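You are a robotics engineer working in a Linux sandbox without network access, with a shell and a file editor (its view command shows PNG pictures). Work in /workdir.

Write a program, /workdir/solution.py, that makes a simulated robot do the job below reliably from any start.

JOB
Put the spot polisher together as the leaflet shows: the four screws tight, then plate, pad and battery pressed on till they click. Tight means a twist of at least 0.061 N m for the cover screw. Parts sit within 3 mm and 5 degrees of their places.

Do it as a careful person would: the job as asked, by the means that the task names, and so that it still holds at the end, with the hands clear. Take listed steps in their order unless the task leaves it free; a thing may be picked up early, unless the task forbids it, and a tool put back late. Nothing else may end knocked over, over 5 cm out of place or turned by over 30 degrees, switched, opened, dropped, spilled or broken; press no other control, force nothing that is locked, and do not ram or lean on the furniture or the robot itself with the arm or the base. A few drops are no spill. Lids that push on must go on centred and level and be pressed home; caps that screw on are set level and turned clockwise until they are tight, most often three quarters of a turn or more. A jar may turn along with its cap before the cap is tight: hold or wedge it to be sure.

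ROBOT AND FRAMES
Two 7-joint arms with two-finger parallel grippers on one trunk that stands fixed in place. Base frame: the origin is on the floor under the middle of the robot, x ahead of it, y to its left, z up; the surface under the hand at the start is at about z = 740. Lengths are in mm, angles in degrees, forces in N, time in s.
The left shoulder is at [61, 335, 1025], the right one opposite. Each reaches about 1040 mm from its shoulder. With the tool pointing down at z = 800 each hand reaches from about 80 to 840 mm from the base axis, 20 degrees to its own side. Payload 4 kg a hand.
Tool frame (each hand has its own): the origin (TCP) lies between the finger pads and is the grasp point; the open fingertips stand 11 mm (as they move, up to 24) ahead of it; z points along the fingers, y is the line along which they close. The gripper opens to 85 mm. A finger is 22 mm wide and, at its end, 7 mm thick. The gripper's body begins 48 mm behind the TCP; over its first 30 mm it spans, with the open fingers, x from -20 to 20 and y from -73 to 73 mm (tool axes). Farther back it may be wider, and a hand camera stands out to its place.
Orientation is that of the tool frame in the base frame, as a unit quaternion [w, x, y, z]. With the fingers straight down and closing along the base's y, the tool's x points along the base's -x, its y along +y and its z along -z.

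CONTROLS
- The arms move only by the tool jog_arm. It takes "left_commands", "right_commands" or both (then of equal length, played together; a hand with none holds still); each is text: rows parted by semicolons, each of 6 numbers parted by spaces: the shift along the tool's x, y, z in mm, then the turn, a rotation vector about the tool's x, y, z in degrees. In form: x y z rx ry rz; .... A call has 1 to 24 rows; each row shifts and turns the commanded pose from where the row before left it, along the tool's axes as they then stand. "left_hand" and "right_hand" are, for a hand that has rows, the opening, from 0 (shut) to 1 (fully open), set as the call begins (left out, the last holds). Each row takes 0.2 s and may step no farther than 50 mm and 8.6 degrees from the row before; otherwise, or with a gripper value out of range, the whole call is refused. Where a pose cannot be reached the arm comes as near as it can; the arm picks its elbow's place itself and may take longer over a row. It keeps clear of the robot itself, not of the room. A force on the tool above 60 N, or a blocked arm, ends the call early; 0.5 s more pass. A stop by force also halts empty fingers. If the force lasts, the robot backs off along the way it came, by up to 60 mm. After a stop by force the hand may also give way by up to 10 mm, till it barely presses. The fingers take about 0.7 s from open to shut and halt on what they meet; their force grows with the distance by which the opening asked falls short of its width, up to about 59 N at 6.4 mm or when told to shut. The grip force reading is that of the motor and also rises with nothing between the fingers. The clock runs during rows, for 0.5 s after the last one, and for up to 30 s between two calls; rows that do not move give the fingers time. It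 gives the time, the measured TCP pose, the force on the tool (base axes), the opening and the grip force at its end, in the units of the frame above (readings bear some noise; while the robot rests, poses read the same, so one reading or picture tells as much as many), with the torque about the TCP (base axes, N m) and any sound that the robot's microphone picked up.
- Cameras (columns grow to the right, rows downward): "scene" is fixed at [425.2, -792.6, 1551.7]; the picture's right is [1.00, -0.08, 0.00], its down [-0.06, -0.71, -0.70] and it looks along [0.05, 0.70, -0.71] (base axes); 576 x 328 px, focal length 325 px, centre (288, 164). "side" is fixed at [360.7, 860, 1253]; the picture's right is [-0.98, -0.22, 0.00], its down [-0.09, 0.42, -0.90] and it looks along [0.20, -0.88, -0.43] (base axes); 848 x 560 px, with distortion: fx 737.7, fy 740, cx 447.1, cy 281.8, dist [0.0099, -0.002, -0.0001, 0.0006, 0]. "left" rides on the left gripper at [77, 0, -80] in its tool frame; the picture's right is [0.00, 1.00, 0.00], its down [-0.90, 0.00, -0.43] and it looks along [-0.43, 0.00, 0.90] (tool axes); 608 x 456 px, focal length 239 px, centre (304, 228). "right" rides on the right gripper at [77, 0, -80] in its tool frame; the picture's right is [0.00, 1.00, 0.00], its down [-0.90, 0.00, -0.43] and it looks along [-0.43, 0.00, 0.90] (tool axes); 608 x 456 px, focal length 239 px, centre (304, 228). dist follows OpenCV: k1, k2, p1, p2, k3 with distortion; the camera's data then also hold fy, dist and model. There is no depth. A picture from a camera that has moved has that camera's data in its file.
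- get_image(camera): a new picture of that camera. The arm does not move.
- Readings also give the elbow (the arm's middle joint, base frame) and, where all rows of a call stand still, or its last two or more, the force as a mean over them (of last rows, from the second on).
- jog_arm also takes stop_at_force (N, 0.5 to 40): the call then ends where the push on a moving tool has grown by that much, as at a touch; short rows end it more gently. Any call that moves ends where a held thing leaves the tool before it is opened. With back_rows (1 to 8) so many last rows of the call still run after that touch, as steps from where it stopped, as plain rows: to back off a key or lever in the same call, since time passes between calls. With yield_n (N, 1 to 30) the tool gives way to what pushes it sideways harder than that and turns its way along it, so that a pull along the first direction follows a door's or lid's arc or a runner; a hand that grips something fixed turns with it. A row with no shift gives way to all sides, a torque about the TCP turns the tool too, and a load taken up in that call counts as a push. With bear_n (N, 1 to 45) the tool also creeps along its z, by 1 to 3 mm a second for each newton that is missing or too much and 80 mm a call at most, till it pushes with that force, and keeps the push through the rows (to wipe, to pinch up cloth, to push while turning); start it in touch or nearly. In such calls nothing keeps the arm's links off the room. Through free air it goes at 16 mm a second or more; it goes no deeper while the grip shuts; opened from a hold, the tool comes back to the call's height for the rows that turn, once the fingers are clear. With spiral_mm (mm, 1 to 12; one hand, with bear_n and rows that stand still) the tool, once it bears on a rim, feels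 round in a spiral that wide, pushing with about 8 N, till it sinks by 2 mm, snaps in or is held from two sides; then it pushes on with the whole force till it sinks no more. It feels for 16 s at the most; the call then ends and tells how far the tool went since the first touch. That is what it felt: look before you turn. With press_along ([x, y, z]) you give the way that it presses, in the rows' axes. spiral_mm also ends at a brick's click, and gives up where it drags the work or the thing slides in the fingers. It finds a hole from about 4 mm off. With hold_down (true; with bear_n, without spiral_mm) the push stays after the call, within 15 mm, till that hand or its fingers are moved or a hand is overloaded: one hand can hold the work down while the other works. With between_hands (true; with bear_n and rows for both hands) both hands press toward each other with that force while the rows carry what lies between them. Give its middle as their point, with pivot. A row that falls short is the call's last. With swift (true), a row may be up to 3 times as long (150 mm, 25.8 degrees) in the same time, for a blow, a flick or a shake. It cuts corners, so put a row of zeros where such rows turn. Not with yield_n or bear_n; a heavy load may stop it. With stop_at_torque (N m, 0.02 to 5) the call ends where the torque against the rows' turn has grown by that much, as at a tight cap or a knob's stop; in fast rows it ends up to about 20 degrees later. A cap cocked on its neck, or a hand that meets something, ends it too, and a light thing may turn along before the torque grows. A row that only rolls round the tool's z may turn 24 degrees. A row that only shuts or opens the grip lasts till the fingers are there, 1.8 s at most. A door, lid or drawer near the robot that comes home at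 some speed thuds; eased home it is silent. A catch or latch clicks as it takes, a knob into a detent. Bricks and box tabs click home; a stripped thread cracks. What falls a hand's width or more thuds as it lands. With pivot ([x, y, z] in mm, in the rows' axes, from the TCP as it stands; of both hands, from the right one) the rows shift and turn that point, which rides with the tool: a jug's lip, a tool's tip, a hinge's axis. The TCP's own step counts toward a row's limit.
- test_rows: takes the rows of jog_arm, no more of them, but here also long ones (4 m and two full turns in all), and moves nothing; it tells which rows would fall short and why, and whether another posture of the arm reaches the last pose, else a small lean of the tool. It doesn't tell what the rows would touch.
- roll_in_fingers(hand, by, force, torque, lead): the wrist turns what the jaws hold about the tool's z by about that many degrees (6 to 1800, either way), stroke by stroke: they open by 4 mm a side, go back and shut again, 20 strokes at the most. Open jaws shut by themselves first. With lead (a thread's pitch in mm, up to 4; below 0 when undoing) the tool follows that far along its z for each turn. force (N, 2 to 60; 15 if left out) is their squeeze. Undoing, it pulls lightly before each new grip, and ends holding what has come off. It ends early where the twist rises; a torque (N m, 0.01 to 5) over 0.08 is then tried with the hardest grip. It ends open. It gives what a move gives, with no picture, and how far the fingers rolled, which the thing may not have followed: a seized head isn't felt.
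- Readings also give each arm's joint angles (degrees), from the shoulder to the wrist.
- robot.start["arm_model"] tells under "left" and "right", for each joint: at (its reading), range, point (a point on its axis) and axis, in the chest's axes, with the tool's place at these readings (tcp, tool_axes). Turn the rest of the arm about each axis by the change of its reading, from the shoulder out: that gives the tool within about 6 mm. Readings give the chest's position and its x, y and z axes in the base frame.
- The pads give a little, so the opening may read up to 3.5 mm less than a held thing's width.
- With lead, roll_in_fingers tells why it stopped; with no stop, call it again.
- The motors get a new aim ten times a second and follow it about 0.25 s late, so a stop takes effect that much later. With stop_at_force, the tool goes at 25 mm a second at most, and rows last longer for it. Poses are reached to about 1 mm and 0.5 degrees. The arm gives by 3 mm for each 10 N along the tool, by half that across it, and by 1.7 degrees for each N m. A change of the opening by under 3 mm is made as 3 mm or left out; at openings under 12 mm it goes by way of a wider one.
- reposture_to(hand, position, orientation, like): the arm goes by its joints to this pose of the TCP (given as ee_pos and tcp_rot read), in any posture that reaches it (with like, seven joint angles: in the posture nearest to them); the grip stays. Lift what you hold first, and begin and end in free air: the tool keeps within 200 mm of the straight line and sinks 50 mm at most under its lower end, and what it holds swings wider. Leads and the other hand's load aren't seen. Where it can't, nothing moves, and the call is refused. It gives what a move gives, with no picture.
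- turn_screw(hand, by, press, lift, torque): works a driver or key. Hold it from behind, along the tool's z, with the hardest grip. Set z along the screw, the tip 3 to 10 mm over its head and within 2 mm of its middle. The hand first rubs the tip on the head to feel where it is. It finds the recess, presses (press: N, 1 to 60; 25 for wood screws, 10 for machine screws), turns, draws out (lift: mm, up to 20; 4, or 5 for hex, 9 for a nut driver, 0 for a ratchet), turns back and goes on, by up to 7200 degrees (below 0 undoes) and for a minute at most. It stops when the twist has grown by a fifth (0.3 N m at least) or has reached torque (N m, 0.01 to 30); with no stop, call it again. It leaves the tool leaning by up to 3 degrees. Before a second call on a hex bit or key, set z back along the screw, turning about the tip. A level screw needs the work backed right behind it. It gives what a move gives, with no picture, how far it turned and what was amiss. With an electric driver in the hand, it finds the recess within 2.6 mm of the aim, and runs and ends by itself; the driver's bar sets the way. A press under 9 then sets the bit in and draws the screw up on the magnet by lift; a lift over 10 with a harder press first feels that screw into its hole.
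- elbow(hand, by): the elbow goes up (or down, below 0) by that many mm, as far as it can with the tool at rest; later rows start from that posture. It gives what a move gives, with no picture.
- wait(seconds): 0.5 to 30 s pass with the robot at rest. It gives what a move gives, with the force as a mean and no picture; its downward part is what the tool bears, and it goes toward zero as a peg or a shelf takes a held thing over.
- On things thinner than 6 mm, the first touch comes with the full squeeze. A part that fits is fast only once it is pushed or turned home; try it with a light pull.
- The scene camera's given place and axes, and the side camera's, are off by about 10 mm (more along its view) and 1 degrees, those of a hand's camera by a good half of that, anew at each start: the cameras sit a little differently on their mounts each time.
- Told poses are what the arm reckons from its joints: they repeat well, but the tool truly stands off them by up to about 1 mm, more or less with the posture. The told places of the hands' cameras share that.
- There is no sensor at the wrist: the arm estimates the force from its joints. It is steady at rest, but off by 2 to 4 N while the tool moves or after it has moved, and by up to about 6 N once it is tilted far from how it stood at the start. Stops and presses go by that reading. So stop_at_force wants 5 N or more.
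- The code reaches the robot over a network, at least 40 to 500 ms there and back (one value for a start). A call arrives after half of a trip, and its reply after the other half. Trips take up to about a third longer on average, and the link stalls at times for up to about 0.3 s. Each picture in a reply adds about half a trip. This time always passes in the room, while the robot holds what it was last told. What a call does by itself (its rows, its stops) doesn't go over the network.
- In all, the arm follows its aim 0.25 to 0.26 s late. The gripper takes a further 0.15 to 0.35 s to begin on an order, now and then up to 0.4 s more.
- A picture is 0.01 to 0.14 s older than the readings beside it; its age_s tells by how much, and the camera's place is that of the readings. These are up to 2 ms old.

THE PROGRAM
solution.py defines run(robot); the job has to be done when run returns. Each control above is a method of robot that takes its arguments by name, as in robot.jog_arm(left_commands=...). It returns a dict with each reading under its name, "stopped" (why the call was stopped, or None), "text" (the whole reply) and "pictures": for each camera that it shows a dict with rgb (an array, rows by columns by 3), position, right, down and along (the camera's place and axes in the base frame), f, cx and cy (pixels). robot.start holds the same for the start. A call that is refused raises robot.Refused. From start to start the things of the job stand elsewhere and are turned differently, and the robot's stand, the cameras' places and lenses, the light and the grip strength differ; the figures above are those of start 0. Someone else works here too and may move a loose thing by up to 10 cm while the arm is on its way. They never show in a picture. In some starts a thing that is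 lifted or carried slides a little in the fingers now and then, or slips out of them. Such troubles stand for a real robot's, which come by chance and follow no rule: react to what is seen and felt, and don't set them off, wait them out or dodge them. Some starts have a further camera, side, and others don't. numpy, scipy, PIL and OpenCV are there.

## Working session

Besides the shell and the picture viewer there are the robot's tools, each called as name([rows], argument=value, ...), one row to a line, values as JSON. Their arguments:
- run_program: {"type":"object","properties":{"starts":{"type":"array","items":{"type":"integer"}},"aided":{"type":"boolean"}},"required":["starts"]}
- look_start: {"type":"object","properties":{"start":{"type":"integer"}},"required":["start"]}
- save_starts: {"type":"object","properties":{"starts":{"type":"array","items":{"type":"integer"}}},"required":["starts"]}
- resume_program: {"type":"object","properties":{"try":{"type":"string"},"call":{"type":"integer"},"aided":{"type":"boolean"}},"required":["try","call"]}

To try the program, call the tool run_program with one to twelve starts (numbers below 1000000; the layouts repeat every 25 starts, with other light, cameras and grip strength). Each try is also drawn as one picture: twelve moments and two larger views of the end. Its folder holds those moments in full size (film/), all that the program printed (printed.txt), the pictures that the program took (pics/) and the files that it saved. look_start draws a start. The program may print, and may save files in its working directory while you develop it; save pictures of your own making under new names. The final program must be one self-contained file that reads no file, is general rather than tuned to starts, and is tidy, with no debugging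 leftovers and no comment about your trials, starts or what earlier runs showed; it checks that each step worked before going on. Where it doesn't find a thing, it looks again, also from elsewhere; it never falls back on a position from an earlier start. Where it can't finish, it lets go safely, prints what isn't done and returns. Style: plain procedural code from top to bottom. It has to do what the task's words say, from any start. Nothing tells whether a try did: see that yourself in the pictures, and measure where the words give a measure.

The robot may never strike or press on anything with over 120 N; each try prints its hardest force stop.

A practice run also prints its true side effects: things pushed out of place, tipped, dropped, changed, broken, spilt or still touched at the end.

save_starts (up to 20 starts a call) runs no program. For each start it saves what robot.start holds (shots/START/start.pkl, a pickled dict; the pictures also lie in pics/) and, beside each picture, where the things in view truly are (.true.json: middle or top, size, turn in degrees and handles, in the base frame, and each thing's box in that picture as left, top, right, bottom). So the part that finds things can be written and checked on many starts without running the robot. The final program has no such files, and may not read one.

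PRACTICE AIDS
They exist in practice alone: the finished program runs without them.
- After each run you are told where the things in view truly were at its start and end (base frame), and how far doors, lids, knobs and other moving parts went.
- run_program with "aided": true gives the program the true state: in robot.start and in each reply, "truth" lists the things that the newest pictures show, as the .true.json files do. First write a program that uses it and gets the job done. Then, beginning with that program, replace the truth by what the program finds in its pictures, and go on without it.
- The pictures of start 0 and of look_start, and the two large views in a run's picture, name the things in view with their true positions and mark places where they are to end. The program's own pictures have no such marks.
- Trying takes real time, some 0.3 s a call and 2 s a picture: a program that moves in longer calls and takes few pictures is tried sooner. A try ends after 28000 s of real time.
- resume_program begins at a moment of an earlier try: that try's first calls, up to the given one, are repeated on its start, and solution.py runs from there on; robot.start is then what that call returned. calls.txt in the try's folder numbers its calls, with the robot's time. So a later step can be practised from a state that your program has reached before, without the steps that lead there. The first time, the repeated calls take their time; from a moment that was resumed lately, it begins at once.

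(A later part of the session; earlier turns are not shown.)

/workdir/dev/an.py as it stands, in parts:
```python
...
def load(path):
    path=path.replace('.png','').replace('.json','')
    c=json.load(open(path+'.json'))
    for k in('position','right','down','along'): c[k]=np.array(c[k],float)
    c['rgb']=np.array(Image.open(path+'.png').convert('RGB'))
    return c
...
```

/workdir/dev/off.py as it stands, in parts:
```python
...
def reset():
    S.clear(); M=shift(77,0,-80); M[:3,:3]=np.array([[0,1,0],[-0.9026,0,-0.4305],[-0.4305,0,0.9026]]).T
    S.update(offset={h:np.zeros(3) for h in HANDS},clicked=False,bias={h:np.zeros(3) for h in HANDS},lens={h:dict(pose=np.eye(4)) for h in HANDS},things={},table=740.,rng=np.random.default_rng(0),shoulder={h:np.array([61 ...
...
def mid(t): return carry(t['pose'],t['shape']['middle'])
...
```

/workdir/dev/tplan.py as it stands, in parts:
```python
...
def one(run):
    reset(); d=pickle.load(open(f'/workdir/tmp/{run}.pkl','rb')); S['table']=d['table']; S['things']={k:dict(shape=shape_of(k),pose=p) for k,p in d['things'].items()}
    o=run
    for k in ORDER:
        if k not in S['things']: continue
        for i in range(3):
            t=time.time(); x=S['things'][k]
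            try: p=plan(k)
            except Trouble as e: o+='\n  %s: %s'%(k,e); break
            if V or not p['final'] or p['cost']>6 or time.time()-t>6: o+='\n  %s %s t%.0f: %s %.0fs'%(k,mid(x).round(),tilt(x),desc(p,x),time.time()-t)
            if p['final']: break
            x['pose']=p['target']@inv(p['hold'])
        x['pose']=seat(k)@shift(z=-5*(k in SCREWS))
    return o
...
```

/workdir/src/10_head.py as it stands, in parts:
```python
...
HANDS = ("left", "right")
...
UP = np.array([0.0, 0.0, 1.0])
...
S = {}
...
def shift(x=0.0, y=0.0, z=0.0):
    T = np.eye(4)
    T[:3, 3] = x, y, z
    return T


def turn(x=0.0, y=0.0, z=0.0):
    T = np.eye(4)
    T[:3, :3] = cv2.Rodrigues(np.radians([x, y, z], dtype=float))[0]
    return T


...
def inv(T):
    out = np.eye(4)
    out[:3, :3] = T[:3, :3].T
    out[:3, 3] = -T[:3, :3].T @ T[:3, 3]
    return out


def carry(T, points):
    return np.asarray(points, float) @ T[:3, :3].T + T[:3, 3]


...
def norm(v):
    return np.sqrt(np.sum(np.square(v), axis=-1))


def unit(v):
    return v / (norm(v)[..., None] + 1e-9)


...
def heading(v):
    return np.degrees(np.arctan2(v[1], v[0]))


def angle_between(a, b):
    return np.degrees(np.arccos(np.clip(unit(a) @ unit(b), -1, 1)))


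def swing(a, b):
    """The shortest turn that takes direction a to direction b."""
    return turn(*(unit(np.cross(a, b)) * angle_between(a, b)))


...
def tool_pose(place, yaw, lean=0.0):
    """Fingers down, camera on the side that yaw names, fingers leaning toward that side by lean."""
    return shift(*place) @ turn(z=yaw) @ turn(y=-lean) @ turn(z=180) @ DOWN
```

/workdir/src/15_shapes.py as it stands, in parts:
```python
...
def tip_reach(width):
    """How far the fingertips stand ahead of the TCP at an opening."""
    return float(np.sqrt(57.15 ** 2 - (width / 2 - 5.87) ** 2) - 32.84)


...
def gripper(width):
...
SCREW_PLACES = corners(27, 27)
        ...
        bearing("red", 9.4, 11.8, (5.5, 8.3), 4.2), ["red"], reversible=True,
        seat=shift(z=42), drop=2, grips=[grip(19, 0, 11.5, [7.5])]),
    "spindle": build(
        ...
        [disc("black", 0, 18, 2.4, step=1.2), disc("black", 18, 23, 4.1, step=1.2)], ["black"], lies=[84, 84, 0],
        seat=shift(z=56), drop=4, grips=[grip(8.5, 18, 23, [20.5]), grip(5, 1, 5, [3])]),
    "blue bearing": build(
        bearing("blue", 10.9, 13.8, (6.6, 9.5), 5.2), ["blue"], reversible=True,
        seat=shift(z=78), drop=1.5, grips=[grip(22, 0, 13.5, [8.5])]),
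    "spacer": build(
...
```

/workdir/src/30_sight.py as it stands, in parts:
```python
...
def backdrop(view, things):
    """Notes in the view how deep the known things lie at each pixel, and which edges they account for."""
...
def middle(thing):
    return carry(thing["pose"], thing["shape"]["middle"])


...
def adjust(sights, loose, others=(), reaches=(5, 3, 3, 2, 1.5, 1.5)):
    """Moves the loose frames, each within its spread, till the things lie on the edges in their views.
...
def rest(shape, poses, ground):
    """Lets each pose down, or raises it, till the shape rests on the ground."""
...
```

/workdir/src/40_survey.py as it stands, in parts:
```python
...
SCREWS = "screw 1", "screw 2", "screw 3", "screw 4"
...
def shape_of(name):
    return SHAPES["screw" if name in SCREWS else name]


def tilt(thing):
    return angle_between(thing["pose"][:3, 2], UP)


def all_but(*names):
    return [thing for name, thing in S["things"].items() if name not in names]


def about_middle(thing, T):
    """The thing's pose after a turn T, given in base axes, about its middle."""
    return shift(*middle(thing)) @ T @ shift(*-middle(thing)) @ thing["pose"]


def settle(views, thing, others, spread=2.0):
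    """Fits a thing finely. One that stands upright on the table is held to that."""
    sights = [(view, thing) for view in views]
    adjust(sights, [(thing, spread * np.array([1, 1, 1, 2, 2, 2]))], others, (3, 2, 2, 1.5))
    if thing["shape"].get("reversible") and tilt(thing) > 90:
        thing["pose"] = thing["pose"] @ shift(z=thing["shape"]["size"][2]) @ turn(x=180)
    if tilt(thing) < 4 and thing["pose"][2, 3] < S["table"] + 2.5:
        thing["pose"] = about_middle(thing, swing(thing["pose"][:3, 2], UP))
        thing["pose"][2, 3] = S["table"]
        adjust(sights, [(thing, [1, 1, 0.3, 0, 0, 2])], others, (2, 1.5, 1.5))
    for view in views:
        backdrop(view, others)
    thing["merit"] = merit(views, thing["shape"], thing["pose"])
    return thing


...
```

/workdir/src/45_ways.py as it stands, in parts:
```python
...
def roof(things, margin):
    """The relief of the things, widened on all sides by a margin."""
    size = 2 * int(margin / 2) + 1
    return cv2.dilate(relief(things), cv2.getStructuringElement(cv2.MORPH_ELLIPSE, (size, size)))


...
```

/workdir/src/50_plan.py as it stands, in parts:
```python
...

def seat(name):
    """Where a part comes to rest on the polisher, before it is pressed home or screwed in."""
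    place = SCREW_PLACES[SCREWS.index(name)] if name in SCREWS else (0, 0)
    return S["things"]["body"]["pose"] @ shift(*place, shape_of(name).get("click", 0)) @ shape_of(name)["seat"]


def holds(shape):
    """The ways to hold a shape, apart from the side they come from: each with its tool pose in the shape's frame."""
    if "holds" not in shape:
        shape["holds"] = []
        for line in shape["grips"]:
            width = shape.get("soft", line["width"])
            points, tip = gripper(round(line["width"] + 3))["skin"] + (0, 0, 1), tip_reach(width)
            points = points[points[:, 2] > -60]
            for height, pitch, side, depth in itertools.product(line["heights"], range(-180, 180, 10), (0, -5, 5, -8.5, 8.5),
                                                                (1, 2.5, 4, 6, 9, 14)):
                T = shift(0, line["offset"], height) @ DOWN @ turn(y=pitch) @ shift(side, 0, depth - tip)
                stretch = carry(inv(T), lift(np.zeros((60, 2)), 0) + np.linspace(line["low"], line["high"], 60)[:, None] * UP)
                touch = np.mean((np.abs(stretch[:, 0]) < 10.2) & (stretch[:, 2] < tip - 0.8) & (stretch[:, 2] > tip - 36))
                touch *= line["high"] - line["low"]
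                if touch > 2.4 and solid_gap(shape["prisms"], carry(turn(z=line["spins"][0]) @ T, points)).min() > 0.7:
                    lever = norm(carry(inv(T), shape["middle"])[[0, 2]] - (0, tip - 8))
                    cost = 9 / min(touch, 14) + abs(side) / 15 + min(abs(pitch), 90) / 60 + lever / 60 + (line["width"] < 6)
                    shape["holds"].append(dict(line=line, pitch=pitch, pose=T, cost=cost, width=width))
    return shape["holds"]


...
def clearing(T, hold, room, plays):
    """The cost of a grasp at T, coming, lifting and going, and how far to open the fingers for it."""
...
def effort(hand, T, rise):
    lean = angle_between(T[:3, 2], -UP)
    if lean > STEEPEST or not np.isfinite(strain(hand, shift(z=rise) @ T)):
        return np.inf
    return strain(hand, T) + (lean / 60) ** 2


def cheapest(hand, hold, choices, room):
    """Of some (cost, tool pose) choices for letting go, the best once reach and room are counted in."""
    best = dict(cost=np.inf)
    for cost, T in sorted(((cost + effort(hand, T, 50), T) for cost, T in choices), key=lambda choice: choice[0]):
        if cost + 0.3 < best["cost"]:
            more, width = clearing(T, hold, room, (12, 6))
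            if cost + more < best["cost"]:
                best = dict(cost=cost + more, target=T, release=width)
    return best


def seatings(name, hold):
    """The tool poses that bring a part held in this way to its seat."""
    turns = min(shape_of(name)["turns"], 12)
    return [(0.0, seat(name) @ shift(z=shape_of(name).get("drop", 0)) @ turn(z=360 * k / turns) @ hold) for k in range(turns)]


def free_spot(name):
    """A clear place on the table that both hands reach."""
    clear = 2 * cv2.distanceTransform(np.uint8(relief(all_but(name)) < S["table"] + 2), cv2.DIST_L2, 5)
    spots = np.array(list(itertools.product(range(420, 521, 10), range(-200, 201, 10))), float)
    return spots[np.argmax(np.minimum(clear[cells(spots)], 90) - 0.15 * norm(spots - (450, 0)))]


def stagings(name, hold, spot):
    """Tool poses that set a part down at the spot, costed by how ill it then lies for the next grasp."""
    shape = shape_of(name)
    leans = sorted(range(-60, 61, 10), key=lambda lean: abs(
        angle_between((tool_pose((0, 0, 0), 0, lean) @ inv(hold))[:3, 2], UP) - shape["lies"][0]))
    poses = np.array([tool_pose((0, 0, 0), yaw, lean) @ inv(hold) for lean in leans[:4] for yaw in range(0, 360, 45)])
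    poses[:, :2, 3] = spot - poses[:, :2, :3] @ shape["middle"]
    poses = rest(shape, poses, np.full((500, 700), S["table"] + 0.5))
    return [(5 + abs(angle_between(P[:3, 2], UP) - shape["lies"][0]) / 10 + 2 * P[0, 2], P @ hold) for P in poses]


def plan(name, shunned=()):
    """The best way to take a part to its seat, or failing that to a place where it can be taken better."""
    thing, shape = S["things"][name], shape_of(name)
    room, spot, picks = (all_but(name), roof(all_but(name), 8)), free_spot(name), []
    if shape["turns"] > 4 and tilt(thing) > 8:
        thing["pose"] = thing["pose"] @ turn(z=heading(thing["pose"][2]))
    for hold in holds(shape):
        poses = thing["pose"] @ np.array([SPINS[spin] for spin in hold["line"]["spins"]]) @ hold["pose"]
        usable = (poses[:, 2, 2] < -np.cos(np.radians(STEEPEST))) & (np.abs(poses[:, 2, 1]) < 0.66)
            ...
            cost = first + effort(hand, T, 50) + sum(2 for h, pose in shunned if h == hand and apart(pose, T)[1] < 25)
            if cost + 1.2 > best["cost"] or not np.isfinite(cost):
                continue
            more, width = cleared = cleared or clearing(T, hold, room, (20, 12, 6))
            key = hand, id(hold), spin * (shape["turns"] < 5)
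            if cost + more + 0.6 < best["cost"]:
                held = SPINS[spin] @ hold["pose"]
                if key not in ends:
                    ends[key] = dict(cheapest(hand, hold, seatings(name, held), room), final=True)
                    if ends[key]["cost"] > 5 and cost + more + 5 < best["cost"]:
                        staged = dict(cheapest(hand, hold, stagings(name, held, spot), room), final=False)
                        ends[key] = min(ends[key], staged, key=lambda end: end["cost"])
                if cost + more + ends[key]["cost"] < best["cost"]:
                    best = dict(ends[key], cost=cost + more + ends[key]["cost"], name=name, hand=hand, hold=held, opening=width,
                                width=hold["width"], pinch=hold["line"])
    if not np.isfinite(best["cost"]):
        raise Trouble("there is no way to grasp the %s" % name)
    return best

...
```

```bash
cd /workdir; cat > tmp/p1.py <<'E'
exec(open('/workdir/dev/off.py').read())
run='008_start0'
reset(); d=pickle.load(open(f'/workdir/tmp/{run}.pkl','rb')); S['table']=d['table']; S['things']={k:dict(shape=shape_of(k),pose=p) for k,p in d['things'].items()}
for k in ('red bearing','spindle','cover'): S['things'][k]['pose']=seat(k)
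name='screw 1'; x=S['things'][name]; print(S['table'],x['pose'])
x['pose']=x['pose']@turn(z=heading(x['pose'][2]))
room=(all_but(name), roof(all_but(name), 8))
for h in holds(x['shape']):
    if h['line']['width']<6 or not 20<=abs(h['pitch'])<=50: continue
    c=carry(inv(h['pose']),[0,0,20.5])
    for spin in (0,180):
        T=x['pose']@SPINS[spin]@h['pose']
        if T[2,2]>-0.48: continue
        low=carry(T,gripper(8)['skin'])[:,2].min()-S['table']
        print(h['pitch'],spin,'x%.1f d%.1f'%(c[0],tip_reach(8.5)-c[2]),'cost %.1f low %.1f'%(h['cost'],low),'lean %.0f'%angle_between(T[:3,2],-UP),[round(effort(q,T,50),1) for q in HANDS],clearing(T,h,room,(20,12,6)),[round(cheapest(q,h,seatings(name,SPINS[spin]@h['pose']),room)['cost'],1) for q in HANDS])
E
python3 tmp/p1.py
```

```text
740.4107776266195 [[  -0.01   -1.     -0.06  492.08]
 [   0.13   -0.06    0.99 -182.49]
 [  -0.99    0.      0.13  742.34]
 [   0.      0.      0.      1.  ]]
-50 180 x0.0 d1.0 cost 4.3 low -1.3 lean 32 [np.float64(0.9), np.float64(1.2)] (inf, None) [np.float64(1.4), np.float64(3.0)]
-50 180 x0.0 d2.5 cost 2.9 low -2.5 lean 32 [np.float64(0.9), np.float64(1.2)] (inf, None) [np.float64(1.7), inf]
-50 180 x0.0 d4.0 cost 2.8 low -3.8 lean 32 [np.float64(0.9), np.float64(1.2)] (inf, None) [np.float64(2.4), inf]
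-50 180 x0.0 d6.0 cost 2.8 low -5.5 lean 32 [np.float64(0.9), np.float64(1.2)] (inf, None) [inf, inf]
-50 180 x0.0 d9.0 cost 2.8 low -8.0 lean 32 [np.float64(0.9), np.float64(1.3)] (inf, None) [inf, inf]
-50 180 x0.0 d14.0 cost 2.7 low -12.2 lean 32 [np.float64(0.9), np.float64(1.3)] (inf, None) [inf, inf]
-50 180 x5.0 d1.0 cost 4.6 low -3.9 lean 32 [np.float64(0.9), np.float64(1.2)] (inf, None) [np.float64(1.2), inf]
-50 180 x5.0 d2.5 cost 3.2 low -5.2 lean 32 [np.float64(0.9), np.float64(1.2)] (inf, None) [np.float64(1.2), inf]
-50 180 x5.0 d4.0 cost 3.2 low -6.5 lean 32 [np.float64(0.9), np.float64(1.2)] (inf, None) [np.float64(1.3), inf]
-50 180 x5.0 d6.0 cost 3.2 low -8.2 lean 32 [np.float64(0.9), np.float64(1.3)] (inf, None) [np.float64(1.5), inf]
-50 180 x5.0 d9.0 cost 3.2 low -10.7 lean 32 [np.float64(0.9), np.float64(1.3)] (inf, None) [np.float64(2.1), inf]
-50 180 x5.0 d14.0 cost 3.2 low -14.9 lean 32 [np.float64(0.9), np.float64(1.3)] (inf, None) [inf, inf]
-50 180 x-5.0 d1.0 cost 4.6 low 1.4 lean 32 [np.float64(0.8), np.float64(1.2)] (np.float64(0.856993460685009), 20.5) [np.float64(2.1), inf]
-50 180 x-5.0 d2.5 cost 3.2 low 0.1 lean 32 [np.float64(0.8), np.float64(1.2)] (inf, None) [np.float64(3.3), inf]
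-50 180 x-5.0 d4.0 cost 3.1 low -1.1 lean 32 [np.float64(0.8), np.float64(1.2)] (inf, None) [inf, inf]
-50 180 x-5.0 d6.0 cost 3.1 low -2.8 lean 32 [np.float64(0.8), np.float64(1.2)] (inf, None) [inf, inf]
-50 180 x-5.0 d9.0 cost 3.1 low -5.3 lean 32 [np.float64(0.9), np.float64(1.2)] (inf, None) [inf, inf]
-50 180 x-5.0 d14.0 cost 3.0 low -9.6 lean 32 [np.float64(0.9), np.float64(1.3)] (inf, None) [inf, inf]
-50 180 x8.5 d1.0 cost 4.9 low -5.8 lean 32 [np.float64(0.9), np.float64(1.2)] (inf, None) [np.float64(1.2), inf]
-50 180 x8.5 d2.5 cost 3.6 low -7.1 lean 32 [np.float64(0.9), np.float64(1.2)] (inf, None) [np.float64(1.2), inf]
-50 180 x8.5 d4.0 cost 3.6 low -8.3 lean 32 [np.float64(0.9), np.float64(1.2)] (inf, None) [np.float64(1.2), inf]
-50 180 x8.5 d6.0 cost 3.6 low -10.0 lean 32 [np.float64(0.9), np.float64(1.3)] (inf, None) [np.float64(1.2), inf]
-50 180 x8.5 d9.0 cost 3.6 low -12.6 lean 32 [np.float64(0.9), np.float64(1.3)] (inf, None) [np.float64(1.4), inf]
-50 180 x8.5 d14.0 cost 3.6 low -16.8 lean 32 [np.float64(0.9), np.float64(1.3)] (inf, None) [np.float64(3.8), inf]
-50 180 x-8.5 d1.0 cost 5.2 low 3.3 lean 32 [np.float64(0.8), np.float64(1.2)] (np.float64(0.616523257377819), 20.5) [inf, inf]
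-50 180 x-8.5 d2.5 cost 3.5 low 2.0 lean 32 [np.float64(0.8), np.float64(1.2)] (np.float64(0.7759612716907138), 20.5) [inf, inf]
-50 180 x-8.5 d4.0 cost 3.5 low 0.7 lean 32 [np.float64(0.8), np.float64(1.2)] (np.float64(1.2853709071253427), 28.5) [inf, inf]
-50 180 x-8.5 d6.0 cost 3.5 low -0.9 lean 32 [np.float64(0.8), np.float64(1.2)] (inf, None) [inf, inf]
-50 180 x-8.5 d9.0 cost 3.4 low -3.5 lean 32 [np.float64(0.8), np.float64(1.2)] (inf, None) [inf, inf]
-50 180 x-8.5 d14.0 cost 3.4 low -7.7 lean 32 [np.float64(0.8), np.float64(1.3)] (inf, None) [inf, inf]
-40 180 x0.0 d1.0 cost 4.2 low -2.5 lean 42 [np.float64(1.9), np.float64(1.6)] (inf, None) [np.float64(1.0), inf]
-40 180 x-0.0 d2.5 cost 2.8 low -3.6 lean 42 [np.float64(1.9), np.float64(1.6)] (inf, None) [np.float64(1.1), inf]
-40 180 x0.0 d4.0 cost 2.7 low -4.7 lean 42 [np.float64(1.9), np.float64(1.6)] (inf, None) [np.float64(1.5), inf]
-40 180 x0.0 d6.0 cost 2.6 low -6.2 lean 42 [np.float64(1.9), np.float64(1.6)] (inf, None) [np.float64(3.1), inf]
-40 180 x-0.0 d9.0 cost 2.6 low -8.4 lean 42 [np.float64(1.9), np.float64(1.6)] (inf, None) [inf, inf]
-40 180 x-0.0 d14.0 cost 2.6 low -12.1 lean 42 [np.float64(2.0), np.float64(1.6)] (inf, None) [inf, inf]
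-40 180 x5.0 d1.0 cost 4.6 low -5.8 lean 42 [np.float64(2.0), np.float64(1.6)] (inf, None) [np.float64(0.9), inf]
-40 180 x5.0 d2.5 cost 3.2 low -7.0 lean 42 [np.float64(2.0), np.float64(1.6)] (inf, None) [np.float64(0.9), inf]
-40 180 x5.0 d4.0 cost 3.1 low -8.1 lean 42 [np.float64(2.0), np.float64(1.6)] (inf, None) [np.float64(1.0), inf]
-40 180 x5.0 d6.0 cost 3.0 low -9.5 lean 42 [np.float64(2.0), np.float64(1.6)] (inf, None) [np.float64(1.2), inf]
-40 180 x5.0 d9.0 cost 3.0 low -11.8 lean 42 [np.float64(2.0), np.float64(1.6)] (inf, None) [np.float64(2.1), inf]
-40 180 x5.0 d14.0 cost 3.0 low -15.5 lean 42 [np.float64(2.0), np.float64(1.6)] (inf, None) [inf, inf]
-40 180 x-5.0 d1.0 cost 4.5 low 0.9 lean 42 [np.float64(1.9), np.float64(1.6)] (np.float64(1.5084176351979055), 14.5) [np.float64(1.1), inf]
-40 180 x-5.0 d2.5 cost 3.1 low -0.2 lean 42 [np.float64(1.9), np.float64(1.6)] (inf, None) [np.float64(1.4), inf]
-40 180 x-5.0 d4.0 cost 3.0 low -1.3 lean 42 [np.float64(1.9), np.float64(1.6)] (inf, None) [np.float64(2.3), inf]
-40 180 x-5.0 d6.0 cost 2.9 low -2.8 lean 42 [np.float64(1.9), np.float64(1.6)] (inf, None) [inf, inf]
-40 180 x-5.0 d9.0 cost 2.9 low -5.0 lean 42 [np.float64(1.9), np.float64(1.6)] (inf, None) [inf, inf]
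-40 180 x-5.0 d14.0 cost 2.8 low -8.7 lean 42 [np.float64(1.9), np.float64(1.6)] (inf, None) [inf, inf]
-40 180 x8.5 d1.0 cost 4.8 low -8.2 lean 42 [np.float64(2.0), np.float64(1.6)] (inf, None) [np.float64(0.9), inf]
-40 180 x8.5 d2.5 cost 3.5 low -9.3 lean 42 [np.float64(2.0), np.float64(1.6)] (inf, None) [np.float64(0.9), inf]
-40 180 x8.5 d4.0 cost 3.3 low -10.4 lean 42 [np.float64(2.0), np.float64(1.6)] (inf, None) [np.float64(0.9), inf]
-40 180 x8.5 d6.0 cost 3.3 low -11.9 lean 42 [np.float64(2.0), np.float64(1.6)] (inf, None) [np.float64(1.0), inf]
-40 180 x8.5 d9.0 cost 3.3 low -14.1 lean 42 [np.float64(2.0), np.float64(1.6)] (inf, None) [np.float64(1.8), inf]
-40 180 x8.5 d14.0 cost 3.3 low -17.8 lean 42 [np.float64(2.0), np.float64(1.6)] (inf, None) [inf, inf]
-40 180 x-8.5 d1.0 cost 4.7 low 3.2 lean 42 [np.float64(1.9), np.float64(1.6)] (np.float64(0.7725151431503552), 20.5) [np.float64(1.4), inf]
-40 180 x-8.5 d2.5 cost 3.4 low 2.1 lean 42 [np.float64(1.9), np.float64(1.6)] (np.float64(0.885811913294199), 20.5) [np.float64(2.2), inf]
-40 180 x-8.5 d4.0 cost 3.2 low 1.0 lean 42 [np.float64(1.9), np.float64(1.6)] (np.float64(1.2210787742860354), 20.5) [inf, inf]
-40 180 x-8.5 d6.0 cost 3.2 low -0.4 lean 42 [np.float64(1.9), np.float64(1.6)] (inf, None) [inf, inf]
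-40 180 x-8.5 d9.0 cost 3.1 low -2.7 lean 42 [np.float64(1.9), np.float64(1.6)] (inf, None) [inf, inf]
-40 180 x-8.5 d14.0 cost 3.1 low -6.4 lean 42 [np.float64(1.9), np.float64(1.6)] (inf, None) [inf, inf]
-30 180 x0.0 d1.0 cost 4.0 low -3.7 lean 52 [np.float64(inf), np.float64(1.9)] (inf, None) [np.float64(0.7), inf]
-30 180 x0.0 d2.5 cost 2.8 low -4.7 lean 52 [np.float64(inf), np.float64(1.9)] (inf, None) [np.float64(0.8), inf]
-30 180 x0.0 d4.0 cost 2.5 low -5.6 lean 52 [inf, np.float64(1.9)] (inf, None) [np.float64(0.9), inf]
-30 180 x0.0 d6.0 cost 2.5 low -6.8 lean 52 [inf, np.float64(1.9)] (inf, None) [np.float64(1.6), inf]
-30 180 x-0.0 d9.0 cost 2.4 low -8.6 lean 52 [inf, np.float64(1.9)] (inf, None) [inf, inf]
-30 180 x0.0 d14.0 cost 2.4 low -11.7 lean 52 [inf, np.float64(1.9)] (inf, None) [inf, inf]
-30 180 x5.0 d1.0 cost 4.4 low -7.7 lean 52 [inf, np.float64(1.9)] (inf, None) [np.float64(0.7), inf]
-30 180 x5.0 d2.5 cost 3.1 low -8.6 lean 52 [inf, np.float64(1.9)] (inf, None) [np.float64(0.7), inf]
-30 180 x5.0 d4.0 cost 2.9 low -9.5 lean 52 [inf, np.float64(1.9)] (inf, None) [np.float64(0.7), inf]
-30 180 x5.0 d6.0 cost 2.9 low -10.8 lean 52 [inf, np.float64(1.9)] (inf, None) [np.float64(0.9), inf]
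-30 180 x5.0 d9.0 cost 2.8 low -12.6 lean 52 [inf, np.float64(1.9)] (inf, None) [np.float64(2.2), inf]
-30 180 x5.0 d14.0 cost 2.8 low -15.6 lean 52 [inf, np.float64(1.9)] (inf, None) [inf, inf]
-30 180 x-5.0 d1.0 cost 4.4 low 0.2 lean 52 [np.float64(inf), np.float64(1.9)] (inf, None) [np.float64(0.7), inf]
-30 180 x-5.0 d2.5 cost 3.1 low -0.7 lean 52 [np.float64(inf), np.float64(1.9)] (inf, None) [np.float64(0.8), inf]
-30 180 x-5.0 d4.0 cost 2.8 low -1.6 lean 52 [np.float64(inf), np.float64(1.9)] (inf, None) [np.float64(1.1), inf]
-30 180 x-5.0 d6.0 cost 2.8 low -2.8 lean 52 [np.float64(inf), np.float64(1.9)] (inf, None) [np.float64(2.7), inf]
-30 180 x-5.0 d9.0 cost 2.7 low -4.7 lean 52 [inf, np.float64(1.9)] (inf, None) [inf, inf]
-30 180 x-5.0 d14.0 cost 2.7 low -7.7 lean 52 [inf, np.float64(1.9)] (inf, None) [inf, inf]
-30 180 x8.5 d1.0 cost 4.7 low -10.5 lean 52 [inf, np.float64(1.9)] (inf, None) [np.float64(0.7), inf]
-30 180 x8.5 d2.5 cost 3.4 low -11.4 lean 52 [inf, np.float64(1.9)] (inf, None) [np.float64(0.7), inf]
-30 180 x8.5 d4.0 cost 3.2 low -12.3 lean 52 [inf, np.float64(1.9)] (inf, None) [np.float64(0.9), inf]
-30 180 x8.5 d6.0 cost 3.1 low -13.5 lean 52 [inf, np.float64(1.9)] (inf, None) [np.float64(1.2), inf]
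-30 180 x8.5 d9.0 cost 3.1 low -15.4 lean 52 [inf, np.float64(1.9)] (inf, None) [np.float64(3.3), inf]
-30 180 x8.5 d14.0 cost 3.1 low -18.4 lean 52 [inf, np.float64(1.9)] (inf, None) [inf, inf]
-30 180 x-8.5 d1.0 cost 4.6 low 3.0 lean 52 [np.float64(inf), np.float64(1.9)] (np.float64(inf), 14.5) [np.float64(0.7), inf]
-30 180 x-8.5 d2.5 cost 3.3 low 2.1 lean 52 [np.float64(inf), np.float64(1.9)] (np.float64(inf), 14.5) [np.float64(0.8), inf]
-30 180 x-8.5 d4.0 cost 3.1 low 1.2 lean 52 [np.float64(inf), np.float64(1.9)] (np.float64(inf), 14.5) [np.float64(1.1), inf]
-30 180 x-8.5 d6.0 cost 3.0 low -0.1 lean 52 [np.float64(inf), np.float64(1.9)] (inf, None) [np.float64(4.1), inf]
-30 180 x-8.5 d9.0 cost 3.0 low -1.9 lean 52 [np.float64(inf), np.float64(1.9)] (inf, None) [inf, inf]
-30 180 x-8.5 d14.0 cost 2.9 low -5.0 lean 52 [inf, np.float64(1.9)] (inf, None) [inf, inf]
30 0 x-0.0 d1.0 cost 4.0 low -14.2 lean 52 [np.float64(inf), np.float64(0.9)] (inf, None) [np.float64(1.0), inf]
30 0 x-0.0 d2.5 cost 2.8 low -15.2 lean 52 [np.float64(inf), np.float64(0.9)] (inf, None) [np.float64(1.1), inf]
30 0 x-0.0 d4.0 cost 2.5 low -16.1 lean 52 [inf, np.float64(0.9)] (inf, None) [np.float64(1.3), inf]
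30 0 x0.0 d6.0 cost 2.5 low -17.3 lean 52 [inf, np.float64(0.9)] (inf, None) [np.float64(2.0), inf]
30 0 x0.0 d9.0 cost 2.4 low -19.1 lean 52 [inf, np.float64(0.9)] (inf, None) [inf, inf]
30 0 x-0.0 d14.0 cost 2.4 low -22.2 lean 52 [inf, np.float64(0.9)] (inf, None) [inf, inf]
30 0 x5.0 d1.0 cost 4.4 low -10.3 lean 52 [np.float64(inf), np.float64(0.9)] (inf, None) [np.float64(1.0), inf]
30 0 x5.0 d2.5 cost 3.1 low -11.2 lean 52 [np.float64(inf), np.float64(0.9)] (inf, None) [np.float64(1.2), inf]
30 0 x5.0 d4.0 cost 2.8 low -12.1 lean 52 [np.float64(inf), np.float64(0.9)] (inf, None) [np.float64(1.4), inf]
30 0 x5.0 d6.0 cost 2.8 low -13.3 lean 52 [np.float64(inf), np.float64(0.9)] (inf, None) [np.float64(3.0), inf]
30 0 x5.0 d9.0 cost 2.7 low -15.2 lean 52 [inf, np.float64(0.9)] (inf, None) [inf, inf]
30 0 x5.0 d14.0 cost 2.7 low -18.2 lean 52 [inf, np.float64(0.9)] (inf, None) [inf, inf]
30 0 x-5.0 d1.0 cost 4.4 low -18.2 lean 52 [inf, np.float64(0.9)] (inf, None) [np.float64(1.0), inf]
30 0 x-5.0 d2.5 cost 3.1 low -19.1 lean 52 [inf, np.float64(0.9)] (inf, None) [np.float64(1.1), inf]
30 0 x-5.0 d4.0 cost 2.9 low -20.0 lean 52 [inf, np.float64(0.9)] (inf, None) [np.float64(1.1), inf]
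30 0 x-5.0 d6.0 cost 2.9 low -21.3 lean 52 [inf, np.float64(0.9)] (inf, None) [np.float64(1.3), inf]
30 0 x-5.0 d9.0 cost 2.8 low -23.1 lean 52 [inf, np.float64(0.9)] (inf, None) [np.float64(2.5), inf]
30 0 x-5.0 d14.0 cost 2.8 low -26.1 lean 52 [inf, np.float64(0.9)] (inf, None) [inf, inf]
30 0 x8.5 d1.0 cost 4.6 low -7.5 lean 52 [np.float64(inf), np.float64(0.9)] (inf, None) [np.float64(1.0), inf]
30 0 x8.5 d2.5 cost 3.3 low -8.4 lean 52 [np.float64(inf), np.float64(0.9)] (inf, None) [np.float64(1.2), inf]
30 0 x8.5 d4.0 cost 3.1 low -9.3 lean 52 [np.float64(inf), np.float64(0.9)] (inf, None) [np.float64(1.5), inf]
30 0 x8.5 d6.0 cost 3.0 low -10.6 lean 52 [np.float64(inf), np.float64(0.9)] (inf, None) [np.float64(4.3), inf]
30 0 x8.5 d9.0 cost 3.0 low -12.4 lean 52 [np.float64(inf), np.float64(0.9)] (inf, None) [inf, inf]
30 0 x8.5 d14.0 cost 2.9 low -15.5 lean 52 [inf, np.float64(0.9)] (inf, None) [inf, inf]
30 0 x-8.5 d1.0 cost 4.7 low -21.0 lean 52 [inf, np.float64(0.9)] (inf, None) [np.float64(1.1), inf]
30 0 x-8.5 d2.5 cost 3.4 low -21.9 lean 52 [inf, np.float64(0.9)] (inf, None) [np.float64(1.1), inf]
30 0 x-8.5 d4.0 cost 3.2 low -22.8 lean 52 [inf, np.float64(0.9)] (inf, None) [np.float64(1.2), inf]
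30 0 x-8.5 d6.0 cost 3.1 low -24.0 lean 52 [inf, np.float64(0.9)] (inf, None) [np.float64(1.6), inf]
30 0 x-8.5 d9.0 cost 3.1 low -25.9 lean 52 [inf, np.float64(0.9)] (inf, None) [np.float64(3.7), inf]
30 0 x-8.5 d14.0 cost 3.1 low -28.9 lean 52 [inf, np.float64(0.9)] (inf, None) [inf, inf]
40 0 x0.0 d1.0 cost 4.2 low -2.5 lean 42 [np.float64(1.3), np.float64(0.6)] (inf, None) [np.float64(1.4), inf]
40 0 x0.0 d2.5 cost 2.8 low -3.6 lean 42 [np.float64(1.3), np.float64(0.6)] (inf, None) [np.float64(1.6), inf]
40 0 x-0.0 d4.0 cost 2.7 low -4.7 lean 42 [np.float64(1.3), np.float64(0.6)] (inf, None) [np.float64(1.9), inf]
40 0 x0.0 d6.0 cost 2.6 low -6.2 lean 42 [np.float64(1.3), np.float64(0.6)] (inf, None) [np.float64(3.5), inf]
40 0 x0.0 d9.0 cost 2.6 low -8.4 lean 42 [np.float64(1.3), np.float64(0.6)] (inf, None) [inf, inf]
40 0 x0.0 d14.0 cost 2.6 low -12.1 lean 42 [np.float64(1.3), np.float64(0.6)] (inf, None) [inf, inf]
40 0 x5.0 d1.0 cost 4.5 low 0.9 lean 42 [np.float64(1.3), np.float64(0.6)] (np.float64(3.540955232789396), 14.5) [np.float64(1.6), inf]
40 0 x5.0 d2.5 cost 3.1 low -0.2 lean 42 [np.float64(1.3), np.float64(0.6)] (inf, None) [np.float64(1.9), inf]
40 0 x5.0 d4.0 cost 3.0 low -1.3 lean 42 [np.float64(1.3), np.float64(0.6)] (inf, None) [np.float64(2.7), inf]
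40 0 x5.0 d6.0 cost 2.9 low -2.8 lean 42 [np.float64(1.3), np.float64(0.6)] (inf, None) [inf, inf]
40 0 x5.0 d9.0 cost 2.9 low -5.0 lean 42 [np.float64(1.3), np.float64(0.6)] (inf, None) [inf, inf]
40 0 x5.0 d14.0 cost 2.8 low -8.7 lean 42 [np.float64(1.3), np.float64(0.6)] (inf, None) [inf, inf]
40 0 x-5.0 d1.0 cost 4.6 low -5.8 lean 42 [np.float64(1.3), np.float64(0.6)] (inf, None) [np.float64(1.4), inf]
40 0 x-5.0 d2.5 cost 3.2 low -7.0 lean 42 [np.float64(1.3), np.float64(0.6)] (inf, None) [np.float64(1.4), inf]
40 0 x-5.0 d4.0 cost 3.1 low -8.1 lean 42 [np.float64(1.3), np.float64(0.6)] (inf, None) [np.float64(1.4), inf]
40 0 x-5.0 d6.0 cost 3.0 low -9.5 lean 42 [np.float64(1.3), np.float64(0.6)] (inf, None) [np.float64(1.6), inf]
40 0 x-5.0 d9.0 cost 3.0 low -11.8 lean 42 [np.float64(1.3), np.float64(0.6)] (inf, None) [np.float64(2.6), inf]
40 0 x-5.0 d14.0 cost 3.0 low -15.5 lean 42 [np.float64(1.3), np.float64(0.6)] (inf, None) [inf, inf]
40 0 x8.5 d1.0 cost 4.7 low 3.2 lean 42 [np.float64(1.3), np.float64(0.6)] (np.float64(0.8403291788359294), 20.5) [np.float64(1.8), inf]
40 0 x8.5 d2.5 cost 3.4 low 2.1 lean 42 [np.float64(1.3), np.float64(0.6)] (np.float64(0.9871775373107728), 20.5) [np.float64(2.6), inf]
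40 0 x8.5 d4.0 cost 3.2 low 1.0 lean 42 [np.float64(1.3), np.float64(0.6)] (np.float64(1.2684443676320023), 20.5) [inf, inf]
40 0 x8.5 d6.0 cost 3.2 low -0.4 lean 42 [np.float64(1.3), np.float64(0.6)] (inf, None) [inf, inf]
40 0 x8.5 d9.0 cost 3.1 low -2.7 lean 42 [np.float64(1.3), np.float64(0.6)] (inf, None) [inf, inf]
40 0 x8.5 d14.0 cost 3.1 low -6.4 lean 42 [np.float64(1.3), np.float64(0.6)] (inf, None) [inf, inf]
40 0 x-8.5 d1.0 cost 4.8 low -8.2 lean 42 [np.float64(1.3), np.float64(0.6)] (inf, None) [np.float64(1.4), inf]
40 0 x-8.5 d2.5 cost 3.5 low -9.3 lean 42 [np.float64(1.3), np.float64(0.6)] (inf, None) [np.float64(1.4), inf]
40 0 x-8.5 d4.0 cost 3.3 low -10.4 lean 42 [np.float64(1.3), np.float64(0.6)] (inf, None) [np.float64(1.4), inf]
40 0 x-8.5 d6.0 cost 3.3 low -11.9 lean 42 [np.float64(1.3), np.float64(0.6)] (inf, None) [np.float64(1.5), inf]
40 0 x-8.5 d9.0 cost 3.3 low -14.1 lean 42 [np.float64(1.3), np.float64(0.6)] (inf, None) [np.float64(2.2), inf]
40 0 x-8.5 d14.0 cost 3.3 low -17.8 lean 42 [np.float64(1.3), np.float64(0.6)] (inf, None) [inf, inf]
50 0 x0.0 d1.0 cost 4.3 low -1.3 lean 32 [np.float64(0.7), np.float64(0.4)] (inf, None) [np.float64(1.9), np.float64(3.4)]
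50 0 x-0.0 d2.5 cost 2.9 low -2.5 lean 32 [np.float64(0.7), np.float64(0.4)] (inf, None) [np.float64(2.2), inf]
50 0 x0.0 d4.0 cost 2.8 low -3.8 lean 32 [np.float64(0.7), np.float64(0.4)] (inf, None) [np.float64(2.9), inf]
50 0 x0.0 d6.0 cost 2.8 low -5.5 lean 32 [np.float64(0.7), np.float64(0.4)] (inf, None) [inf, inf]
50 0 x-0.0 d9.0 cost 2.8 low -8.0 lean 32 [np.float64(0.7), np.float64(0.4)] (inf, None) [inf, inf]
50 0 x0.0 d14.0 cost 2.7 low -12.2 lean 32 [np.float64(0.7), np.float64(0.4)] (inf, None) [inf, inf]
50 0 x5.0 d1.0 cost 4.6 low 1.4 lean 32 [np.float64(0.7), np.float64(0.4)] (np.float64(0.8234912552649535), 20.5) [np.float64(2.6), inf]
50 0 x5.0 d2.5 cost 3.2 low 0.1 lean 32 [np.float64(0.7), np.float64(0.4)] (inf, None) [np.float64(3.7), inf]
50 0 x5.0 d4.0 cost 3.1 low -1.1 lean 32 [np.float64(0.7), np.float64(0.4)] (inf, None) [inf, inf]
50 0 x5.0 d6.0 cost 3.1 low -2.8 lean 32 [np.float64(0.7), np.float64(0.4)] (inf, None) [inf, inf]
50 0 x5.0 d9.0 cost 3.1 low -5.3 lean 32 [np.float64(0.7), np.float64(0.4)] (inf, None) [inf, inf]
50 0 x5.0 d14.0 cost 3.0 low -9.6 lean 32 [np.float64(0.7), np.float64(0.4)] (inf, None) [inf, inf]
50 0 x-5.0 d1.0 cost 4.6 low -3.9 lean 32 [np.float64(0.7), np.float64(0.4)] (inf, None) [np.float64(1.7), inf]
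50 0 x-5.0 d2.5 cost 3.2 low -5.2 lean 32 [np.float64(0.7), np.float64(0.4)] (inf, None) [np.float64(1.7), inf]
50 0 x-5.0 d4.0 cost 3.2 low -6.5 lean 32 [np.float64(0.7), np.float64(0.4)] (inf, None) [np.float64(1.8), inf]
50 0 x-5.0 d6.0 cost 3.2 low -8.2 lean 32 [np.float64(0.7), np.float64(0.4)] (inf, None) [np.float64(2.0), inf]
50 0 x-5.0 d9.0 cost 3.2 low -10.7 lean 32 [np.float64(0.7), np.float64(0.4)] (inf, None) [np.float64(2.6), inf]
50 0 x-5.0 d14.0 cost 3.2 low -14.9 lean 32 [np.float64(0.7), np.float64(0.4)] (inf, None) [inf, inf]
50 0 x8.5 d1.0 cost 5.2 low 3.3 lean 32 [np.float64(0.7), np.float64(0.4)] (np.float64(0.6253040445058533), 20.5) [inf, inf]
50 0 x8.5 d2.5 cost 3.5 low 2.0 lean 32 [np.float64(0.7), np.float64(0.4)] (np.float64(0.7438613918652451), 20.5) [inf, inf]
50 0 x8.5 d4.0 cost 3.5 low 0.7 lean 32 [np.float64(0.7), np.float64(0.4)] (np.float64(1.2623618935657364), 28.5) [inf, inf]
50 0 x8.5 d6.0 cost 3.5 low -0.9 lean 32 [np.float64(0.7), np.float64(0.4)] (inf, None) [inf, inf]
50 0 x8.5 d9.0 cost 3.4 low -3.5 lean 32 [np.float64(0.7), np.float64(0.4)] (inf, None) [inf, inf]
50 0 x8.5 d14.0 cost 3.4 low -7.7 lean 32 [np.float64(0.7), np.float64(0.4)] (inf, None) [inf, inf]
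50 0 x-8.5 d1.0 cost 4.9 low -5.8 lean 32 [np.float64(0.7), np.float64(0.4)] (inf, None) [np.float64(1.7), inf]
50 0 x-8.5 d2.5 cost 3.6 low -7.1 lean 32 [np.float64(0.7), np.float64(0.4)] (inf, None) [np.float64(1.7), inf]
50 0 x-8.5 d4.0 cost 3.6 low -8.3 lean 32 [np.float64(0.7), np.float64(0.4)] (inf, None) [np.float64(1.7), inf]
50 0 x-8.5 d6.0 cost 3.6 low -10.0 lean 32 [np.float64(0.7), np.float64(0.4)] (inf, None) [np.float64(1.7), inf]
50 0 x-8.5 d9.0 cost 3.6 low -12.6 lean 32 [np.float64(0.7), np.float64(0.4)] (inf, None) [np.float64(1.9), inf]
50 0 x-8.5 d14.0 cost 3.6 low -16.8 lean 32 [np.float64(0.8), np.float64(0.4)] (inf, None) [np.float64(4.3), inf]
```

```bash
cd /workdir; python3 - <<'E'
p='src/15_shapes.py'; s=open(p).read()
s=s.replace('seat=shift(z=42), drop=2,','seat=shift(z=42), drops=[2],').replace('seat=shift(z=56), drop=4,','seat=shift(z=56), places=SCREW_PLACES, drops=[4, 6],').replace('drop=1.5,','drops=[1.5],')
open(p,'w').write(s)
p='src/50_plan.py'; s=open(p).read()
a=s.index('def seat(name)'); b=s.index('def holds(')
s=s[:a]+'''def seats(name):
    """The free places where a part comes to rest on the polisher, before it is pressed home or screwed in."""
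    shape = shape_of(name)
    poses = [S["things"]["body"]["pose"] @ shift(*place, shape.get("click", 0)) @ shape["seat"] for place in shape.get("places", [(0, 0)])]
    return [P for P in poses if not any(thing["shape"] is shape and norm((middle(thing) - P[:3, 3])[:2]) < 3 for thing in all_but(name))]


'''+s[b:]
a=s.index('def cheapest('); b=s.index('def free_spot(')
s=s[:a]+'''def cheapest(hand, hold, grip_pose, choices, room):
    """Of some (cost, pose) choices for leaving a part, the best once reach and room are counted in."""
    best = dict(cost=np.inf)
    for cost, P in sorted(((cost + effort(hand, P @ grip_pose, 50), P) for cost, P in choices), key=lambda choice: choice[0]):
        if cost + 0.3 < best["cost"]:
            more, width = clearing(P @ grip_pose, hold, room, (12, 6))
            if cost + more < best["cost"]:
                best = dict(cost=cost + more, goal=P, release=width)
    return best


def seatings(name):
    """The poses in which a part may be let go on the polisher: on its seat, or so little above that it slides there."""
    turns, drops = min(shape_of(name)["turns"], 12), shape_of(name).get("drops", [0])
    return [(0.3 * (drop - drops[0]), P @ shift(z=drop) @ turn(z=360 * k / turns))
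            for P in seats(name) for drop in drops for k in range(turns)]


'''+s[b:]
a=s.index('def stagings('); b=s.index('def plan(')
s=s[:a]+'''def stagings(name, grip_pose, spot):
    """Poses in which a held part may be set down at the spot, costed by how ill it then lies for the next grasp."""
    shape = shape_of(name)
    handy = unit(np.array([-0.5, np.sign(seats(name)[0][1, 3] - S["things"]["body"]["pose"][1, 3]), 0]))
    leans = sorted(range(-60, 61, 10), key=lambda lean: abs(
        angle_between((tool_pose((0, 0, 0), 0, lean) @ inv(grip_pose))[:3, 2], UP) - shape["lies"][0]))
    poses = np.array([tool_pose((0, 0, 0), yaw, lean) @ inv(grip_pose) for lean in leans[:4] for yaw in range(0, 360, 30)])
    poses[:, :2, 3] = spot - poses[:, :2, :3] @ shape["middle"]
    poses = rest(shape, poses, np.full((500, 700), S["table"] + 0.5))
    return [(5 + abs(angle_between(P[:3, 2], UP) - shape["lies"][0]) / 10 + 2 * norm(P[:2, 2]) - 2 * P[:3, 2] @ handy, P) for P in poses]


'''+s[b:]
s=s.replace('cheapest(hand, hold, seatings(name, held), room)','cheapest(hand, hold, held, seatings(name), room)').replace('cheapest(hand, hold, stagings(name, held, spot), room)','cheapest(hand, hold, held, stagings(name, held, spot), room)')
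s=s.replace('range(420, 521, 10), range(-200, 201, 10)','range(430, 531, 10), range(-200, 201, 10)').replace('norm(spots - (450, 0))','norm(spots - (470, 0))')
open(p,'w').write(s)
p='src/40_survey.py'; s=open(p).read()
a=s.index('    if tilt(thing) < 4 and'); b=s.index('    for view in views:\n        backdrop(view, others)\n    thing["merit"]')
s=s[:a]+'''    lie, axis = thing["shape"]["lies"][0], thing["pose"][:3, 2]
    flat = about_middle(thing, swing(axis, (turn(z=heading(axis)) @ turn(y=lie))[:3, 2]))
    flat = rest(thing["shape"], flat[None], np.full((500, 700), S["table"]))[0]
    if abs(tilt(thing) - lie) < 4 + lie / 15 and middle(thing)[2] < carry(flat, thing["shape"]["middle"])[2] + 2:
        thing["pose"] = flat
        adjust(sights, [(thing, [1, 1, 0.3, 0, 0, 2])], others, (2, 1.5, 1.5))
'''+s[b:]
s=s.replace('"""Fits a thing finely. One that stands upright on the table is held to that."""','"""Fits a thing finely. One that lies on the table in its usual way is held to that."""')
open(p,'w').write(s)
p='dev/tplan.py'; s=open(p).read()
s=s.replace("            if p['final']: break\n            x['pose']=p['target']@inv(p['hold'])\n        x['pose']=seat(k)@shift(z=-5*(k in SCREWS))","            x['pose']=p['goal']\n            if p['final']: break\n        x['pose']=min(seats(k),key=lambda P:norm(P[:3,3]-x['pose'][:3,3]))")
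s=s.replace("t=time.time(); x=S['things'][k]\n","t=time.time(); x=S['things'][k]\n            if k in SCREWS and 70<tilt(x)<95 and mid(x)[2]<S['table']+6: a=x['pose'][:3,2]; x['pose']=rest(x['shape'],about_middle(x,swing(a,(turn(z=heading(a))@turn(y=84))[:3,2]))[None],np.full((500,700),S['table']))[0]\n")
s=s.replace("p['cost']>6 or time.time()-t>6","p['cost']>8 or time.time()-t>25")
open(p,'w').write(s)
E
time python3 dev/tplan.py
```

```text
008_start0
  screw 2 [ 670. -163.  744.] t84: r STAGE w8 pitch-90 lean6 x0 d1 o28/20 c9.6 2s
  screw 4: there is no way to grasp the screw 4
008_start1
  screw 2 [ 505. -103.  743.] t84: l STAGE w8 pitch-80 lean4 x0 d2 o20/20 c9.7 4s
  screw 4 [ 679. -384.  743.] t84: r STAGE w8 pitch-90 lean6 x0 d1 o28/20 c9.5 1s
008_start4
  screw 1 [ 777. -350.  744.] t84: r STAGE w8 pitch-90 lean6 x0 d1 o28/20 c10.4 1s
  screw 2: there is no way to grasp the screw 2
008_start5
  spindle [ 452. -354.  757.] t103: l STAGE w10 pitch-70 lean36 x-2 d3 o30/22 c11.0 25s
  screw 1 [ 799. -303.  744.] t84: r STAGE w8 pitch-70 lean14 x-5 d2 o28/20 c10.2 1s
  screw 4: there is no way to grasp the screw 4
008_start6
  screw 2 [776.  23. 744.] t84: r w8 pitch-50 lean34 x-8 d2 o28/20 c9.4 1s
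  screw 3 [ 529. -307.  744.] t84: r STAGE w8 pitch90 lean6 x0 d1 o28/20 c9.8 1s
  screw 4 [ 497. -305.  744.] t84: r STAGE w8 pitch-90 lean6 x0 d1 o28/20 c9.6 1s
  screw 4 [ 470. -120.  744.] t84: l STAGE w8 pitch-80 lean4 x0 d2 o28/20 c9.4 3s
  screw 4 [ 470. -120.  744.] t84: l STAGE w8 pitch-80 lean4 x0 d2 o28/20 c9.4 3s
008_start7
  screw 1 [ 605. -362.  744.] t84: r w8 pitch60 lean24 x5 d1 o20/20 c10.6 1s
  screw 3: there is no way to grasp the screw 3
  screw 4 [ 767. -319.  744.] t84: r STAGE w8 pitch-80 lean4 x0 d2 o28/20 c9.9 2s
  screw 4 [430.   0. 744.] t84: l STAGE w8 pitch-80 lean4 x0 d2 o28/20 c9.4 3s
  screw 4 [430.   0. 744.] t84: l STAGE w8 pitch-80 lean4 x0 d2 o28/20 c9.4 3s
008_start9
  screw 1 [ 778. -306.  744.] t84: r STAGE w8 pitch90 lean6 x0 d1 o28/20 c9.9 1s
  screw 2: there is no way to grasp the screw 2
  screw 4: there is no way to grasp the screw 4
008_start14
  screw 2 [ 661. -264.  743.] t84: r STAGE w5 pitch90 lean6 x0 d1 o17/17 c12.3 1s
  screw 4 [ 424. -425.  743.] t84: r STAGE w8 pitch80 lean4 x0 d2 o28/20 c9.5 1s
  screw 4 [440.   0. 743.] t84: l STAGE w8 pitch-80 lean4 x0 d2 o28/20 c9.4 3s
  screw 4 [440.   0. 743.] t84: l STAGE w8 pitch-80 lean4 x0 d2 o28/20 c9.4 3s
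008_start17
  spindle [ 861. -106.  754.] t106: r STAGE w10 pitch120 lean31 x2 d-0 o22/22 c18.9 3s
  screw 1 [ 587. -340.  743.] t84: r STAGE w8 pitch-90 lean6 x0 d1 o28/20 c9.9 2s
  screw 1 [ 510. -110.  743.] t84: r w8 pitch-50 lean34 x-5 d1 o28/20 c9.0 3s
  screw 3 [ 884. -173.  743.] t84: r STAGE w8 pitch120 lean36 x-8 d3 o28/20 c12.1 0s
  screw 3 [ 510. -110.  743.] t84: r w8 pitch-50 lean34 x-5 d1 o28/20 c9.0 2s
  screw 4 [ 671. -343.  743.] t84: r STAGE w8 pitch-90 lean6 x0 d1 o28/20 c9.6 1s
  screw 4 [ 510. -110.  743.] t84: l STAGE w8 pitch-80 lean4 x0 d2 o28/20 c9.4 2s
  screw 4 [ 510. -110.  743.] t84: l STAGE w8 pitch-80 lean4 x0 d2 o28/20 c9.4 2s
008_start18
  red bearing [772. 197. 746.] t0: l STAGE w19 pitch10 lean10 x-0 d2 o39/31 c7.2 12s
  screw 1 [ 759. -141.  743.] t84: r STAGE w8 pitch90 lean6 x0 d1 o28/20 c10.0 1s
  screw 2 [ 522. -237.  743.] t84: r STAGE w8 pitch-90 lean6 x0 d1 o28/20 c9.6 1s
  screw 3 [ 521. -163.  743.] t84: r STAGE w8 pitch80 lean4 x0 d2 o28/20 c9.5 2s
  screw 4 [ 443. -217.  743.] t84: r STAGE w8 pitch80 lean4 x0 d2 o28/20 c9.6 3s
  screw 4 [440.   0. 743.] t84: l STAGE w8 pitch-80 lean4 x0 d2 o28/20 c9.4 3s
  screw 4 [440.   0. 743.] t84: l STAGE w8 pitch-80 lean4 x0 d2 o28/20 c9.4 3s
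008_start20
  screw 1 [732.  57. 743.] t84: l STAGE w8 pitch-90 lean6 x0 d1 o28/20 c10.4 1s
  screw 4 [ 516. -138.  743.] t84: l STAGE w5 pitch90 lean6 x0 d1 o25/17 c11.9 1s
008_start22
  red bearing [761. 133. 746.] t0: l STAGE w19 pitch10 lean10 x-0 d2 o39/31 c7.3 11s
  screw 2: there is no way to grasp the screw 2
real	4m28.509s
user	8m20.271s
sys	0m0.221s
```

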